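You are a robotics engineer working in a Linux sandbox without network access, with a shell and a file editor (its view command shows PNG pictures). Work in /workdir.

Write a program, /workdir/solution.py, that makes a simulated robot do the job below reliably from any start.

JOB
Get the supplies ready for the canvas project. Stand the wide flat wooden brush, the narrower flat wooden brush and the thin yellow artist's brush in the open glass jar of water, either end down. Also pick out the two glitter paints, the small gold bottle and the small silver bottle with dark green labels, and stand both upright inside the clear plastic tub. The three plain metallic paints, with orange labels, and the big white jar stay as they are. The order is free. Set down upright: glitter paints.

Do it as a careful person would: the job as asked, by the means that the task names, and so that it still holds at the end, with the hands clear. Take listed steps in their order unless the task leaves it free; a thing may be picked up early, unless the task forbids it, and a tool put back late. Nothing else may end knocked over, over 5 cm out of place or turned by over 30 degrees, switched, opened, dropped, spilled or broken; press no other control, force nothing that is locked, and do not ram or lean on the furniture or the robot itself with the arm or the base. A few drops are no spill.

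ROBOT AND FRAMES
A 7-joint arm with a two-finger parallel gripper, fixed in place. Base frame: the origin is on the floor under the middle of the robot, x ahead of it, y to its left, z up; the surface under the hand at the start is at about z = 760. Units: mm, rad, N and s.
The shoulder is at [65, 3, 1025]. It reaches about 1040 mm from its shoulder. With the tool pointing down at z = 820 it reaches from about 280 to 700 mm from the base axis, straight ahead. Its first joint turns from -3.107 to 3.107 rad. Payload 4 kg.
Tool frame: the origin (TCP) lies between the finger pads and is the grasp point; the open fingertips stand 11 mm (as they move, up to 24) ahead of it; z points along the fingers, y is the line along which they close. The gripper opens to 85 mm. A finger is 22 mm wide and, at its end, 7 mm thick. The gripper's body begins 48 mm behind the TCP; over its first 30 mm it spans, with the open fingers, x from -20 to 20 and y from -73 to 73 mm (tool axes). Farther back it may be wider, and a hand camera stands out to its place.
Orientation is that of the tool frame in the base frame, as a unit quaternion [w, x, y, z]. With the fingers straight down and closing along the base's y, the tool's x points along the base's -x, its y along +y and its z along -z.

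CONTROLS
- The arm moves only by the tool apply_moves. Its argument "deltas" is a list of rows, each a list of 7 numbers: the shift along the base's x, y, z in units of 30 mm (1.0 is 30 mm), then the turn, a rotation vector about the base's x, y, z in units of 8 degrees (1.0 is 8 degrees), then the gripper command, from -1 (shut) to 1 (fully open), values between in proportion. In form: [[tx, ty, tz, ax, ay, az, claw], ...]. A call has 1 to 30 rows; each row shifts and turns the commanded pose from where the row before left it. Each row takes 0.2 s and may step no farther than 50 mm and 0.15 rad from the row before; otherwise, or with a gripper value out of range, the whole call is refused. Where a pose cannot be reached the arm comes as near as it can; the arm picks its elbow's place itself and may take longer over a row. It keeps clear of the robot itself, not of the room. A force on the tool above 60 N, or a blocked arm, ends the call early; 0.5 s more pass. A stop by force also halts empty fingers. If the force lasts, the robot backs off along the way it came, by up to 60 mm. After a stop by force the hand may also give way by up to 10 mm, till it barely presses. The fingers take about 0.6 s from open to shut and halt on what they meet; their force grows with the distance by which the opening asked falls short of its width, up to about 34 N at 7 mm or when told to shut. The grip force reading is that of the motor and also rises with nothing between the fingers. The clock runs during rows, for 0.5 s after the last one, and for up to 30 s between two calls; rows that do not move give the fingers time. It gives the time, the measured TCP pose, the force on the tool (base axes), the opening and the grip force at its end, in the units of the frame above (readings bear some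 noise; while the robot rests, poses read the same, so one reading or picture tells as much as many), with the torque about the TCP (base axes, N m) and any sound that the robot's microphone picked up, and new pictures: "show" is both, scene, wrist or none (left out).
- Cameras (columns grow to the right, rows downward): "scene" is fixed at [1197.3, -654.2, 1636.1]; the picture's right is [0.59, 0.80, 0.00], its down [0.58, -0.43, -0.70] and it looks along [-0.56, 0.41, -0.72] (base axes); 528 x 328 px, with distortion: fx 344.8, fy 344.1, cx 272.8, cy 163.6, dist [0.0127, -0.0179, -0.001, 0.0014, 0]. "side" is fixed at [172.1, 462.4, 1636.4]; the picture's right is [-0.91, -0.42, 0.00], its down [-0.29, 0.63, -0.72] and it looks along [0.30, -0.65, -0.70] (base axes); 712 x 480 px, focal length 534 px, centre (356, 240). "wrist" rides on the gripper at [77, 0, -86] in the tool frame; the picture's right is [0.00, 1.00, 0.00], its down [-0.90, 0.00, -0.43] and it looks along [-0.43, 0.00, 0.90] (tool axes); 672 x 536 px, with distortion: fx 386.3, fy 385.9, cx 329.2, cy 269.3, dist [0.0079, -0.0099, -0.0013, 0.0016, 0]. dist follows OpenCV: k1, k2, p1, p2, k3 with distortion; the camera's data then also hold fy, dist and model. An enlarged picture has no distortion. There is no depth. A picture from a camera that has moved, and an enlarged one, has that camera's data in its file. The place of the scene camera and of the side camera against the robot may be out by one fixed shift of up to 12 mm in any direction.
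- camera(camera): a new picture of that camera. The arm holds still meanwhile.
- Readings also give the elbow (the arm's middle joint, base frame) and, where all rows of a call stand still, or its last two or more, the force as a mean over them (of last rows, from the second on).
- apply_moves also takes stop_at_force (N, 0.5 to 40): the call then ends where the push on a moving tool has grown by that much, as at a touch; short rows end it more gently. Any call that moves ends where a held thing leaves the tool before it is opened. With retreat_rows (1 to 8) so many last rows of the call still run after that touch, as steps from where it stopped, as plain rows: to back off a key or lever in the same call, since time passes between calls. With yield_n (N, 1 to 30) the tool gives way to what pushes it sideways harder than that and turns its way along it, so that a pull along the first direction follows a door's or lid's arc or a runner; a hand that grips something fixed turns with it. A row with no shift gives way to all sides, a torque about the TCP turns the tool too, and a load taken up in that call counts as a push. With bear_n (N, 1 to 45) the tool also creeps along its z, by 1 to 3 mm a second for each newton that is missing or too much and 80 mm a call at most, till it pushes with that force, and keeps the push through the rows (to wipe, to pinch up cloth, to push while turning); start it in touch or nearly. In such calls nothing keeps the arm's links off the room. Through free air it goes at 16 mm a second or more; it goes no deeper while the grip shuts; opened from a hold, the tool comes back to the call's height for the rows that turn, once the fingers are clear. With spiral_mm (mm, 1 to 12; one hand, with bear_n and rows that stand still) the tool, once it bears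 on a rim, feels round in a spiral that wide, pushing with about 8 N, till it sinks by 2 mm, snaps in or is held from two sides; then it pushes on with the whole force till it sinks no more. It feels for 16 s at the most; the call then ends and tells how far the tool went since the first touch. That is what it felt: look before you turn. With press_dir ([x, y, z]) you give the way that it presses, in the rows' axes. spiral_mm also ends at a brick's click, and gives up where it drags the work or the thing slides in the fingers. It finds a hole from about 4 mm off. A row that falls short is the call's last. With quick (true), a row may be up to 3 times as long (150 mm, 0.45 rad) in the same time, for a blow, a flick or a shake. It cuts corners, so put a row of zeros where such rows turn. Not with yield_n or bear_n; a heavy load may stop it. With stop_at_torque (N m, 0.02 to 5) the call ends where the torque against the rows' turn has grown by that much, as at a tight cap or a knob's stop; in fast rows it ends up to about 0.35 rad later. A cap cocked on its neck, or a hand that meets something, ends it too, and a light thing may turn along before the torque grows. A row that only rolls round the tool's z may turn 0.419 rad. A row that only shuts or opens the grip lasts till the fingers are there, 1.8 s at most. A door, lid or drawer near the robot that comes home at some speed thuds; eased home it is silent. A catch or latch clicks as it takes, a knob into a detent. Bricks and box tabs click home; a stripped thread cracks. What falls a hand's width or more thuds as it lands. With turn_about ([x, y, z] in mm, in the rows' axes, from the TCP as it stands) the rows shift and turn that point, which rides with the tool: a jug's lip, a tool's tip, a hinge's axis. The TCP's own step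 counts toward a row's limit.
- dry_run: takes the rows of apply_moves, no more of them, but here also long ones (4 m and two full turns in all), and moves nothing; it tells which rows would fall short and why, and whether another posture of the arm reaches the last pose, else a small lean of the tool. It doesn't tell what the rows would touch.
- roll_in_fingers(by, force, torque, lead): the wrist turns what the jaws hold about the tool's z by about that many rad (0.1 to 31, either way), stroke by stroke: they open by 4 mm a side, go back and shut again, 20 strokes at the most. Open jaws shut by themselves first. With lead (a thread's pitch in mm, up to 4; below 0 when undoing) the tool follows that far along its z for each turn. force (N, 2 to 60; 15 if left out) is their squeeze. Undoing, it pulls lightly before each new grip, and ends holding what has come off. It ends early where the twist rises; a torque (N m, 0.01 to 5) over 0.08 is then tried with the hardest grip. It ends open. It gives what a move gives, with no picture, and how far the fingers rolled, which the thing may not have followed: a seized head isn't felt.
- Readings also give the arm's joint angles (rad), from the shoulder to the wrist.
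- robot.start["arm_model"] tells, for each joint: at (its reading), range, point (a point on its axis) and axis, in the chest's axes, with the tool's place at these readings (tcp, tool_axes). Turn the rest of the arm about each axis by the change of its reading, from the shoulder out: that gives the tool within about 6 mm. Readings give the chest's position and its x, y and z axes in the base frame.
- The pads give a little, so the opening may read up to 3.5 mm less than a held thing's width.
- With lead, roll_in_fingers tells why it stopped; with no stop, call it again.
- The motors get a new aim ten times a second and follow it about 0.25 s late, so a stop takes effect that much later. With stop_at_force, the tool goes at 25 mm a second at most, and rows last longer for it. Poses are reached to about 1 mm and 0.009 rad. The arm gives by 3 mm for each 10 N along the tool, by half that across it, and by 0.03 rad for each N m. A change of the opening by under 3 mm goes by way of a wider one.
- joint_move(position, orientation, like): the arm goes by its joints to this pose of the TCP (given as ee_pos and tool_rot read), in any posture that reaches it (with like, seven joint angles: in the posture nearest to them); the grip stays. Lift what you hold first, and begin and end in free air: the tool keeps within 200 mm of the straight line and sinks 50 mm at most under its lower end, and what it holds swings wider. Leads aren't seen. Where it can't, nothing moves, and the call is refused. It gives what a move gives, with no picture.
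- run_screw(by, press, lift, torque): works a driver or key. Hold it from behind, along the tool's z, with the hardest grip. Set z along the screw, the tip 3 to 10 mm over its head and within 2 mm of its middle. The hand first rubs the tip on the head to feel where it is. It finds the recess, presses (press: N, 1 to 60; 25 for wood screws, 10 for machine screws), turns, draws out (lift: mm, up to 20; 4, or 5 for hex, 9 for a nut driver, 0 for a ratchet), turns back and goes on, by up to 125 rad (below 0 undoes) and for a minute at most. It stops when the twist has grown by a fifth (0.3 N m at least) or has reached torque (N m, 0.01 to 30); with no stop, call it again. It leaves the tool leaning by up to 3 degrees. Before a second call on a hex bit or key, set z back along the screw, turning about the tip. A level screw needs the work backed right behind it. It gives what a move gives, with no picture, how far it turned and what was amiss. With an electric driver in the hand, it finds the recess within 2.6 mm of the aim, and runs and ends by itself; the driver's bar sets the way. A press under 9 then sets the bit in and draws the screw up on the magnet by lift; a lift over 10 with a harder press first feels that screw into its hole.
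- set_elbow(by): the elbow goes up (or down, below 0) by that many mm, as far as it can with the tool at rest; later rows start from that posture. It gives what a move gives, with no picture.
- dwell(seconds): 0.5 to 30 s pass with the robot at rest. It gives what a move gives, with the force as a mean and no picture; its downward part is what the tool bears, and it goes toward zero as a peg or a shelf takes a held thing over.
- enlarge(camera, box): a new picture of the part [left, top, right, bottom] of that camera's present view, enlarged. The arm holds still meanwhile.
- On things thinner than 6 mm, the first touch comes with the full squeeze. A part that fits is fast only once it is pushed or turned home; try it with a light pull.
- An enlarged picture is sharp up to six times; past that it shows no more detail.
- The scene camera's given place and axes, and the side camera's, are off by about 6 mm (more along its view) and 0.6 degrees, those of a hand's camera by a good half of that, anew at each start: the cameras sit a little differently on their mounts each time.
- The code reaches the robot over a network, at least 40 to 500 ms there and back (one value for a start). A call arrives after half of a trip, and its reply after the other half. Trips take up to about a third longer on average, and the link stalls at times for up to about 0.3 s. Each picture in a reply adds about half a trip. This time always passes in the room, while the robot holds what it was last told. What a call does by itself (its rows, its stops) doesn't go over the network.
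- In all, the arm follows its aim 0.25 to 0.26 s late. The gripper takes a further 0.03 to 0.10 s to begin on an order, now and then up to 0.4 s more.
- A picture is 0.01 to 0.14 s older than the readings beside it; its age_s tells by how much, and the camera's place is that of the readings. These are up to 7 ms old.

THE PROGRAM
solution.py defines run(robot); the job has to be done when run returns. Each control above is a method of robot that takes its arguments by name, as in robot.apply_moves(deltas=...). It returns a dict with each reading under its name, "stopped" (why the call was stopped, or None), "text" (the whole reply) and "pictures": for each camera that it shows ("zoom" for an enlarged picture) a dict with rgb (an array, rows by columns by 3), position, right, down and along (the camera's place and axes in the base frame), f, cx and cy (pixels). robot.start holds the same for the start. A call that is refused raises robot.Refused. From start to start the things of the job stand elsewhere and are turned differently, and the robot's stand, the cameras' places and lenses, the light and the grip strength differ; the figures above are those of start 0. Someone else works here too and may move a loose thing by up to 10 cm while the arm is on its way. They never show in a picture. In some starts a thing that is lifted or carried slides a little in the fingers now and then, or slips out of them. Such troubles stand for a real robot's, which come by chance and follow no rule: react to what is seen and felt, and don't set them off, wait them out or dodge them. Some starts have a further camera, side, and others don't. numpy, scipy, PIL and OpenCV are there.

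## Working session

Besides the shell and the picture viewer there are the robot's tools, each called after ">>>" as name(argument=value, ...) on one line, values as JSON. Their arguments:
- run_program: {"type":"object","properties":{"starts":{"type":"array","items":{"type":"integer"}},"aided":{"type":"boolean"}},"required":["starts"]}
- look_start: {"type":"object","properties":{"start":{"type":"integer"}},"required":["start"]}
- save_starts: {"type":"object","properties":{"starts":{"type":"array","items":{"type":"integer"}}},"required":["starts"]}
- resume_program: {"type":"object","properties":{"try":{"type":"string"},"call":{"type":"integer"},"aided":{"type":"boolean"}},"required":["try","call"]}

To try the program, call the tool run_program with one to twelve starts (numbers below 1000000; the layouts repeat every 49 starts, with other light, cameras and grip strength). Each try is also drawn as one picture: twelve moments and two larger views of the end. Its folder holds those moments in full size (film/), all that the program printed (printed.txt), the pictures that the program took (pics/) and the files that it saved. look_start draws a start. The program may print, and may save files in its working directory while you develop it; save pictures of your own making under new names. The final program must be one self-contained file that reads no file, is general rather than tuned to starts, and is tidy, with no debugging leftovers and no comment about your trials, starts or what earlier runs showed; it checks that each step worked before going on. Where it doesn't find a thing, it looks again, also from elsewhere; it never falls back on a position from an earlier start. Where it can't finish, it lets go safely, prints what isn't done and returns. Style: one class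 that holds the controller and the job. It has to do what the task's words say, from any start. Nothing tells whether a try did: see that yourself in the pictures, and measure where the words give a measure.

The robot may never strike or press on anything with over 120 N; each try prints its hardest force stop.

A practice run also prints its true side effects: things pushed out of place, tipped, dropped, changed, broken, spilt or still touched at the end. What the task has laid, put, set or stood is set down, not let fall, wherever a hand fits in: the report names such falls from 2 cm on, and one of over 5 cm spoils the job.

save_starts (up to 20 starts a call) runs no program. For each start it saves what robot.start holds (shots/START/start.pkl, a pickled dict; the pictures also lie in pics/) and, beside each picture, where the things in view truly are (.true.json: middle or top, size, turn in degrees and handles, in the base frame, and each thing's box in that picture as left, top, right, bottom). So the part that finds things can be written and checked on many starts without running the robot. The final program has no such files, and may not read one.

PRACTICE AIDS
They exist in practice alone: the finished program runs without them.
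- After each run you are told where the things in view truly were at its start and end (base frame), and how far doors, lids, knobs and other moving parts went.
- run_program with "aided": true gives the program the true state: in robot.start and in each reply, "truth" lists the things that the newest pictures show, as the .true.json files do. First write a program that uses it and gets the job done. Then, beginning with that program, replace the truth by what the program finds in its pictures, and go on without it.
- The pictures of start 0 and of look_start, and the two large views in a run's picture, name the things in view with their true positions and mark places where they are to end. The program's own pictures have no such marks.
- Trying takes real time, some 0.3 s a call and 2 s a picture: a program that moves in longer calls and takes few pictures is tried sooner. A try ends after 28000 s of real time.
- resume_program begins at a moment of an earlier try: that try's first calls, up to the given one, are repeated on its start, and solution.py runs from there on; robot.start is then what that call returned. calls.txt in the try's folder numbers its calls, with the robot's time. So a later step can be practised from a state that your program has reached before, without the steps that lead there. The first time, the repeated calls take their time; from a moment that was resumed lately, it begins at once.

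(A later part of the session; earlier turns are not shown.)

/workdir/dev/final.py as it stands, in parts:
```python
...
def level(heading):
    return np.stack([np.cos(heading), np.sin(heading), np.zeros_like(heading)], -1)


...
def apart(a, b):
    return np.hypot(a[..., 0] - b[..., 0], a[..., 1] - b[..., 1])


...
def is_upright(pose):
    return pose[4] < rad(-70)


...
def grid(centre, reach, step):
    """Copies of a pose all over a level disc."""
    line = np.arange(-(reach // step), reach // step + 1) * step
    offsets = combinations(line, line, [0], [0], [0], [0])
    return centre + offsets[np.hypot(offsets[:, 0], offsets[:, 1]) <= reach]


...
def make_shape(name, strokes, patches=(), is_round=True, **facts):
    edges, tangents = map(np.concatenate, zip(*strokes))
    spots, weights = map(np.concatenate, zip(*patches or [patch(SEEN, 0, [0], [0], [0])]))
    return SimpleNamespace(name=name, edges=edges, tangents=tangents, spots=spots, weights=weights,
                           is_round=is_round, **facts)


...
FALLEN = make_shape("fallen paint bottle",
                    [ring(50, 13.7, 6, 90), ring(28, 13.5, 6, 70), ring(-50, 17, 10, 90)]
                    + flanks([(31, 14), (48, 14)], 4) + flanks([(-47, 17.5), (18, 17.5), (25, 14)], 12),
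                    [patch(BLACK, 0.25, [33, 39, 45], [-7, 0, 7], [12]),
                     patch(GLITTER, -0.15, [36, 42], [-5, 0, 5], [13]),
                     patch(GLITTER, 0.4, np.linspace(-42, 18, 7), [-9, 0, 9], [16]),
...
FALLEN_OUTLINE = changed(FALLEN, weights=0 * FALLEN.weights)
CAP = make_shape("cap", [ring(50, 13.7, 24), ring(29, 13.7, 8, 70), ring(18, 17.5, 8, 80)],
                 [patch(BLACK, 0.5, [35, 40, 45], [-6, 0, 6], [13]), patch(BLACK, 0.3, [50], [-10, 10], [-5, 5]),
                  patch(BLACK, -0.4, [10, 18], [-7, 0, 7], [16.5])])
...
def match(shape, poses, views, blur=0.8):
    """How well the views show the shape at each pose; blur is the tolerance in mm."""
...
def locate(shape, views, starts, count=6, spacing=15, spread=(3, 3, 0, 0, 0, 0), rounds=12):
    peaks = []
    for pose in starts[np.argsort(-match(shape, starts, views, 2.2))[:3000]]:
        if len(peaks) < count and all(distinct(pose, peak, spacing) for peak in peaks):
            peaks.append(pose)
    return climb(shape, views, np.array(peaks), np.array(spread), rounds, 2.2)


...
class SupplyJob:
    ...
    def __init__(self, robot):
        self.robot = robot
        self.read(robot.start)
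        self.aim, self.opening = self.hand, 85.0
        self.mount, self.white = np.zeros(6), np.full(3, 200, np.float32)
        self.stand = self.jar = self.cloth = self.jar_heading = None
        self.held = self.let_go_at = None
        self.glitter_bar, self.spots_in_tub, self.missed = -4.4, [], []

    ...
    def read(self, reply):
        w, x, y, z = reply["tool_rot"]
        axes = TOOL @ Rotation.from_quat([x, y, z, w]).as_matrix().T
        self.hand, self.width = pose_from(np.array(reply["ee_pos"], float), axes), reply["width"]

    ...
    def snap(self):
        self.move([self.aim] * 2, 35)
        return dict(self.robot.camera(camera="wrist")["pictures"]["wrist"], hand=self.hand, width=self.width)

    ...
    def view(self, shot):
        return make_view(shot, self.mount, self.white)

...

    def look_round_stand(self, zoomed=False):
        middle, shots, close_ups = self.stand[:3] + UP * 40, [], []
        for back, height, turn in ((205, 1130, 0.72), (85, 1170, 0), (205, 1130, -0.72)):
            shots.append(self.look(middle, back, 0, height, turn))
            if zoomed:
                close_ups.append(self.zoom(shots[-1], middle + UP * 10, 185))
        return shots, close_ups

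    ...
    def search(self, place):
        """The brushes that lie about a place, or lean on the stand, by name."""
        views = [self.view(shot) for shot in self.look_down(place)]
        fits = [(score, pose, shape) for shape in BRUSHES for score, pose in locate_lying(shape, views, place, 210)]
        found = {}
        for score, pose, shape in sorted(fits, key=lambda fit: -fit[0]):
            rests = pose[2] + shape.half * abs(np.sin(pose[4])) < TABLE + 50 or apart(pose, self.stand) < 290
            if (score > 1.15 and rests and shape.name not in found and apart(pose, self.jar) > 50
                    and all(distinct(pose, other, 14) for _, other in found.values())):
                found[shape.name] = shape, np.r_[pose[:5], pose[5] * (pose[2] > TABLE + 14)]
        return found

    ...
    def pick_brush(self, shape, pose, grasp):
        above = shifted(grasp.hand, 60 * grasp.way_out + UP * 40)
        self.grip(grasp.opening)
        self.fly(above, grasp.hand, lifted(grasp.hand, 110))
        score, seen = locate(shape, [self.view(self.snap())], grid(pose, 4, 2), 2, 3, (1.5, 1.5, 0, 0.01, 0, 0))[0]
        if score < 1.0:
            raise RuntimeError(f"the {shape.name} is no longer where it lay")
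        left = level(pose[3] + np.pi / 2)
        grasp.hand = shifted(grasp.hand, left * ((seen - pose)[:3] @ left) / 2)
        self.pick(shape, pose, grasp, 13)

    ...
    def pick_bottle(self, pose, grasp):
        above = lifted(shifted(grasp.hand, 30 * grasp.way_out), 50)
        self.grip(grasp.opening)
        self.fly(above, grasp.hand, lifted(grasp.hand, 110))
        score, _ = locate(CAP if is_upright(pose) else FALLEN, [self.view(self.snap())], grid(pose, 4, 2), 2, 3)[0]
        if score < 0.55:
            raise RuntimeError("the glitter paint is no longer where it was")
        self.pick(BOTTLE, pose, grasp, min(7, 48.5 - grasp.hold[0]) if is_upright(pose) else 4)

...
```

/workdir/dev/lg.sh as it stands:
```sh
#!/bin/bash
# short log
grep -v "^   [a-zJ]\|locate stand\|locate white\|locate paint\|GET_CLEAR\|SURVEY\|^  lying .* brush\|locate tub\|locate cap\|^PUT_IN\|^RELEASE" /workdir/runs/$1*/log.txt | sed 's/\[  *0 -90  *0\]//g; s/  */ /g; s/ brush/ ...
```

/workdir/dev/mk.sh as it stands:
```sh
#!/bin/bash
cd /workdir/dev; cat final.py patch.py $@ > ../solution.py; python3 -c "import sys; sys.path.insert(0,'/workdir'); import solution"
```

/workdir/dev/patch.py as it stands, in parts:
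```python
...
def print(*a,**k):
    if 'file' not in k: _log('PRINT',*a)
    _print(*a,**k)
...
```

```bash
cd /workdir; cp dev/final.py dev/final_v3.py; for s in 1032 1051; do echo == $s; dev/lg.sh 019_start$s 150 | tail -n +8; done; grep END runs/019*/log.txt
```

```text
== 1032
SEARCH [325,-56.] {}
SEARCH [674,-11.] {'narrow': '[681.3 -39.2 806.7] [174 26 -10]', 'yellow': '[674.3 -14.8 802.9] [180 27 0]'}
DRAG [634.8 -41.3 814.7] [173 32 -11] 0 room 50.0 [35,0.1 28,] [-3,-26,0.]
SEARCH [674,-11.] {'narrow': '[682.2 -46.7 805.5] [171 26 -15]', 'yellow': '[673.8 -14.8 801.9] [180 27 0]'}
DRAG [635.5 -48.3 813.4] [169 31 -16] 0 room 50.0 [35,0.1 28,] [-4,-26,0.]
SEARCH [674,-11.] {'narrow': '[678.7 -51.3 804.5] [166 24 -18]', 'yellow': '[673.7 -14.8 802.6] [180 26 0]'}
 locate narrow [678.3 -51.3 804.5] [166 24 -18] [2.03, 2.03]
PICK narrow [678.7 -51.3 804.5] [166 24 -18] room 0.6 open 28 hold [43.5 0.1 12.42] hand [633.4 -43.9 797,] [164 30 -19]
HOLD 40.5 6.0 12.4
 locate water jar [325.2 -55.8 760,] [0.73, 0.45, 0.28, 0.25, 0.2, 0.19]
HOLD 42.0 6.0 12.4
SEARCH [325,-56.] {}
SEARCH [674,-11.] {'yellow': '[673.8 -13.3 802,] [179 26 0]'}
 locate yellow [676,-13.4 802,] [179 26 0] [1.91, 1.91]
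PICK yellow [673.8 -13.3 802,] [179 26 0] room 50.0 open 22 hold [45,0.1 12.85] hand [626.5 -12.8 793,] [179 32 0]
HOLD 43.5 6.0 12.8
 locate water jar [325.3 -55.8 760,] [0.75, 0.4, 0.33, 0.24, 0.22, 0.21]
HOLD 45.0 6.0 12.8
SEARCH [325,-56.] {}
STAND tub [842.8 -17.9] wj [960.1 9,] bar -5.16 [848,90.] -3.77 [973,96.] -4.19 [910,-73.] -6.13 [885,-119.] -6.68 [929,-137.] -6.71
PICK bottle [848.4 89.8 872,] room 10.9 open 38 hold [39,1.05 13,] hand [841.9 89.1 922.3] [6 -30 0]
STAND tub [843,-18.] wj [960.5 9,] bar -4.92 [865,-19.] -4.00 [974,96.] -4.17 [910,-73.] -5.67 [885,-119.] -6.67 [929,-137.] -6.80
PICK bottle [973.7 96,872,] room 5.1 open 38 hold [39,0.35 13,] hand [963.1 102,915.4] [-29 -70 0]
PRINT Setback: the bottle slipped out of the fingers
STAND tub [843,-17.9] wj [960.4 8.9] bar -4.90 [865,-19.] -3.96 [975,97.] -4.15 [910,-73.] -5.66 [885,-119.] -6.69 [929,-137.] -6.72
PICK bottle [974.9 97,872,] room 4.4 open 38 hold [39,0.44 13,] hand [964.6 102.7 916.5] [-29 -65 0]
STAND tub [842.9 -18,] wj [960.5 8.9] bar -5.07 [865,-19.] -3.96 [822,-17.] -4.46 [910,-73.] -5.68 [929,-136.] -6.59 [885,-119.] -6.71
PRINT Done.
END real 1810
== 1051
SEARCH [341,-129.] {'narrow': '[213.8 41.1 762.6] [87 -1 0]'}
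SEARCH [672,-50.] {'yellow': '[674.2 -63.4 803.3] [180 26 0]', 'narrow': '[680.7 -87.8 806.5] [174 26 -10]'}
DRAG [634,-90.1 814.1] [173 32 -11] 0 room 44.3 [35,0.1 28,] [-3,-26,0.]
SEARCH [672,-50.] {'yellow': '[673.5 -63.6 802.1] [180 26 0]', 'narrow': '[679.4 -98,805.9] [171 22 -7]'}
 locate narrow [681,-99.4 805.9] [171 22 -7] [1.94, 1.94]
PICK narrow [679.4 -98,805.9] [171 22 -7] room 2.0 open 28 hold [43.5 0.1 12.42] hand [633.5 -92.8 800.5] [170 28 -8]
HOLD 40.5 6.0 16.4
 locate water jar [340.8 -128.5 760,] [0.76, 0.26, 0.24, 0.22, 0.2, 0.14]
HOLD 42.0 6.0 16.4
SEARCH [341,-129.] {'narrow': '[210.7 40.6 755.8] [88 1 0]'}
SEARCH [340,-128.] {'narrow': '[213.4 42.1 761.3] [86 -3 0]'}
SEARCH [213,42.] {}
SEARCH [672,-50.] {'yellow': '[670.4 -61,801,] [178 26 0]'}
SEARCH [562,-76.] {'yellow': '[671,-60.9 801.1] [179 26 0]'}
SEARCH [451,-102.] {'yellow': '[661.8 -61.1 796.5] [178 26 0]'}
SEARCH [907,-68.] {}
SEARCH [672,-50.] {'yellow': '[670.5 -61,801.3] [179 26 0]'}
 locate yellow [668.7 -62,801.3] [179 26 0] [1.94, 1.94]
PICK yellow [670.5 -61,801.3] [179 26 0] room 40.1 open 22 hold [45,0.1 12.85] hand [623.2 -60.3 792.7] [179 32 0]
HOLD 43.5 8.0 13.3
 locate water jar [340.8 -128.5 760,] [0.75, 0.75, 0.32, 0.25, 0.21, 0.2]
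HOLD 43.5 8.0 13.3
SEARCH [341,-129.] {'narrow': '[209.9 46,753.4] [86 -6 0]'}
STAND tub [842.7 -66.6] wj [960.2 -40,] bar -4.43 [865,43.] -2.88 [925,48.] -3.53 [929,-185.] -5.32 [910,-122.] -5.41 [885,-168.] -5.85
PICK bottle [864.7 43,872,] room 13.7 open 38 hold [39,1.05 13,] hand [858.2 42.7 922.3] [3 -30 0]
PRINT Setback: the bottle slipped out of the fingers
STAND tub [842.8 -66.8] wj [960.4 -40.4] bar -4.21 [862,32.] -2.90 [925,47.] -3.60 [929,-185.] -4.83 [910,-122.] -5.37 [885,-168.] -5.88
PICK bottle [862,31.6 872,] room 8.9 open 38 hold [39,1.05 13,] hand [855.5 31.4 922.3] [2 -30 0]
STAND tub [842.9 -66.7] wj [960.4 -40.1] bar -4.24 [865,-67.] -2.99 [926,48.] -3.63 [933,-190.] -4.85 [910,-122.] -5.07 [885,-168.] -5.86
PICK bottle [925.6 47.7 872,] room 6.5 open 38 hold [39,0.87 13,] hand [917.6 50.2 921,] [-17 -40 0]
STAND tub [843,-66.8] wj [960.7 -40.1] bar -4.22 [866,-67.] -3.11 [822,-64.] -3.66 [929,-185.] -4.78 [910,-122.] -4.97 [885,-168.] -5.84
PRINT Done.
END real 1781
runs/019_start1029/log.txt:END real 1355
runs/019_start1031/log.txt:END real 1355
runs/019_start1032/log.txt:END real 1810
runs/019_start1041/log.txt:END real 1289
runs/019_start1045/log.txt:END real 1727
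runs/019_start1051/log.txt:END real 1781
```

View /workdir/runs/019_start1032/film.png

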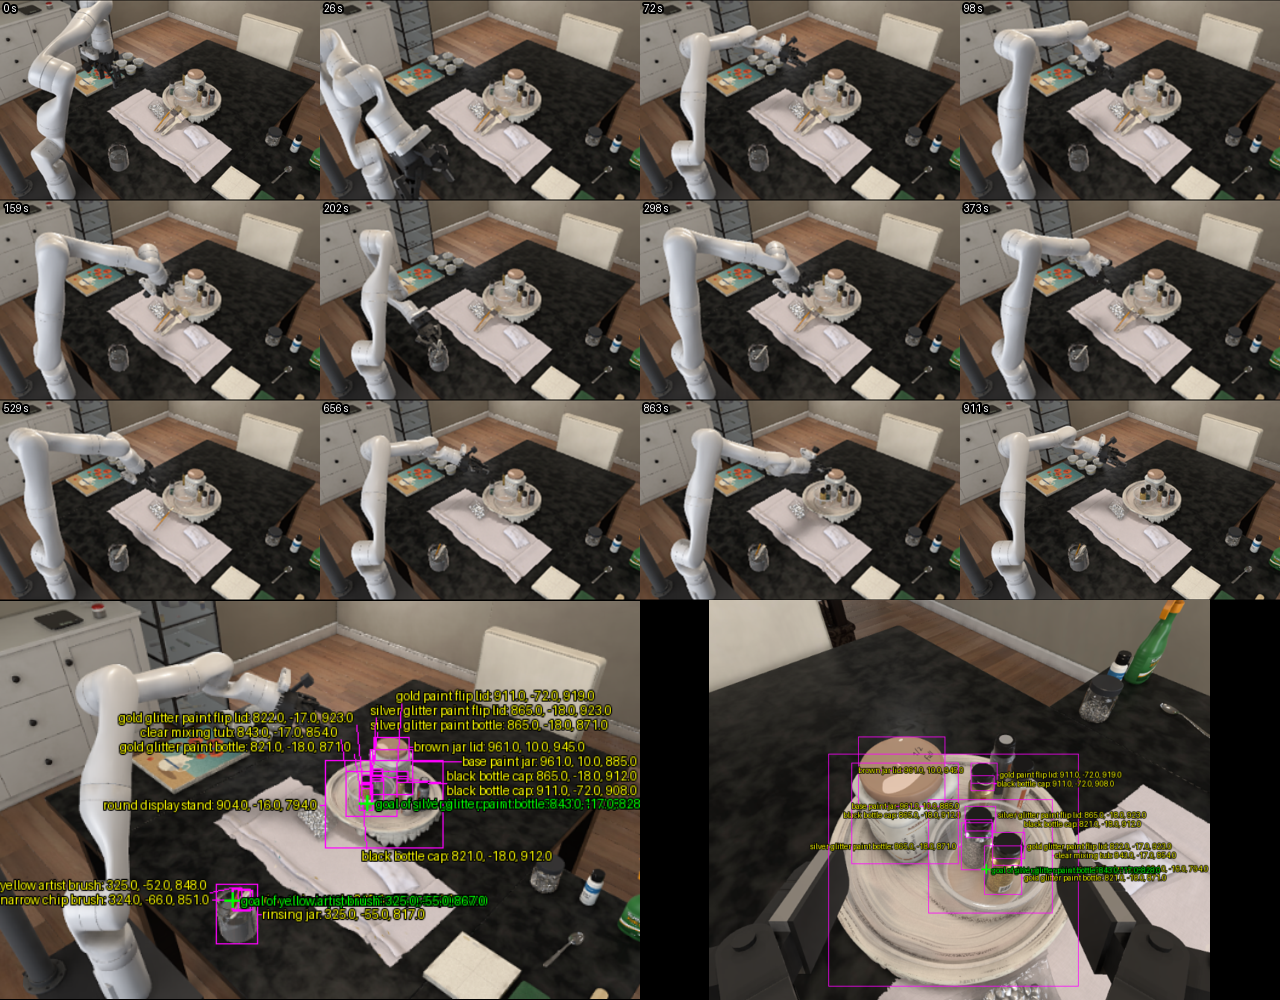

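```bash
cd /workdir; cat > dev/scores.py <<'E'
import re,sys,glob
for f in sorted(glob.glob('/workdir/runs/%s*/log.txt'%sys.argv[1])):
    t={};fa={};last={}
    for l in open(f):
        m=re.match(r'  lying (\w+) brush ([-\d.]+) \[([^\]]*)\]',l)
        if m: last[m[1]]=(float(m[2]),m[3].split())
        if l.startswith('SEARCH'):
            for k,(s,p) in last.items():
                (t if k in l else fa).setdefault(k,[]).append(s)
            last={}
    L=open(f).read()
    g=lambda n:min([float(x) for x in re.findall(r'locate %s .*\] \[([-\d.]+)'%n,L)] or [9])
    print(f.split('/')[-2][-5:],'found',{k[0]:sorted(v)[:3] for k,v in t.items()},'not',{k[0]:max(v) for k,v in fa.items()},'jar',g('water jar'),'cap',g('cap'),'tub',g('tub'),'wj',g('white jar'),'st',g('stand'))
E
python3 dev/scores.py 019
```

```text
t1029 found {'w': [1.96], 'n': [1.83, 1.86, 1.93], 'y': [1.79, 1.79, 1.8]} not {'w': 1.35, 'n': 1.03, 'y': 0.81} jar 0.65 cap 1.01 tub 0.36 wj 0.93 st 0.84
t1031 found {'w': [1.85], 'n': [1.7, 1.79, 1.8], 'y': [1.71, 1.71, 1.72]} not {'w': 1.34, 'n': 0.91, 'y': 0.91} jar 0.54 cap 0.84 tub 0.28 wj 0.94 st 0.77
t1032 found {'w': [1.85], 'n': [1.75, 1.77, 1.79], 'y': [1.62, 1.71, 1.71]} not {'w': 1.48, 'n': 1.06, 'y': 0.96} jar 0.73 cap 0.61 tub 0.34 wj 0.99 st 0.74
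t1041 found {'w': [1.83], 'n': [1.76, 1.81, 1.83], 'y': [1.8, 1.8, 1.81]} not {'w': 1.33, 'n': 0.8, 'y': 0.96} jar 0.8 cap 0.96 tub 0.55 wj 0.98 st 0.9
t1045 found {'w': [1.74], 'n': [1.76, 1.8, 1.81], 'y': [1.77, 1.79, 1.81]} not {'w': 1.42, 'n': 1.08, 'y': 0.89} jar 0.64 cap 0.94 tub 0.92 wj 0.96 st 0.89
t1051 found {'w': [1.86], 'n': [1.16, 1.2, 1.2], 'y': [1.8, 1.81, 1.81]} not {'w': 1.35, 'n': 0.92, 'y': 0.96} jar 0.67 cap 0.92 tub 1.01 wj 1.0 st 0.82
```

```bash
cd /workdir/dev; python3 - <<'E'
s=open('final.py').read()
def rep(a,b,n=1):
    global s
    assert s.count(a)==n,(s.count(a),a); s=s.replace(a,b)
rep("score > 1.15 and rests","score > 1.25 and rests")
rep("self.held = self.let_go_at = None\n        self.glitter_bar","self.held = self.let_go_at = self.doubted = None\n        self.glitter_bar")
rep('''    def look_round_stand(self''','''    def confirm(self, shape, pose, least_score):
        """See from close by that a thing hasn't moved, unless it was found at this very place twice over."""
        spread = (1.5, 1.5, 0, 0.01, 0, 0)
        score, seen = locate(shape, [self.view(self.snap())], grid(pose, 4, 2), 2, 3, spread)[0]
        if score > least_score:
            return seen
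        if self.doubted is not None and apart(self.doubted, pose) < 4:
            return pose
        self.doubted = pose
        raise RuntimeError(f"the {shape.name} is no longer where it was")

    def look_round_stand(self''')
rep('''        score, seen = locate(shape, [self.view(self.snap())], grid(pose, 4, 2), 2, 3, (1.5, 1.5, 0, 0.01, 0, 0))[0]
        if score < 1.0:
            raise RuntimeError(f"the {shape.name} is no longer where it lay")
        left = level(pose[3] + np.pi / 2)
''','''        seen, left = self.confirm(shape, pose, 1.1), level(pose[3] + np.pi / 2)
''')
rep('''        score, _ = locate(CAP if is_upright(pose) else FALLEN, [self.view(self.snap())], grid(pose, 4, 2), 2, 3)[0]
        if score < 0.55:
            raise RuntimeError("the glitter paint is no longer where it was")
''','''        self.confirm(CAP if is_upright(pose) else FALLEN, pose, 0.6)
''')
rep('CAP = make_shape("cap", [','CAP = make_shape("bottle cap", [')
open('final.py','w').write(s)
E
sed -i 's/locate cap/locate bottle cap/' lg.sh; sed -i "s/g('cap')/g('bottle cap')/" scores.py; bash mk.sh
```

```text
(no output)
```

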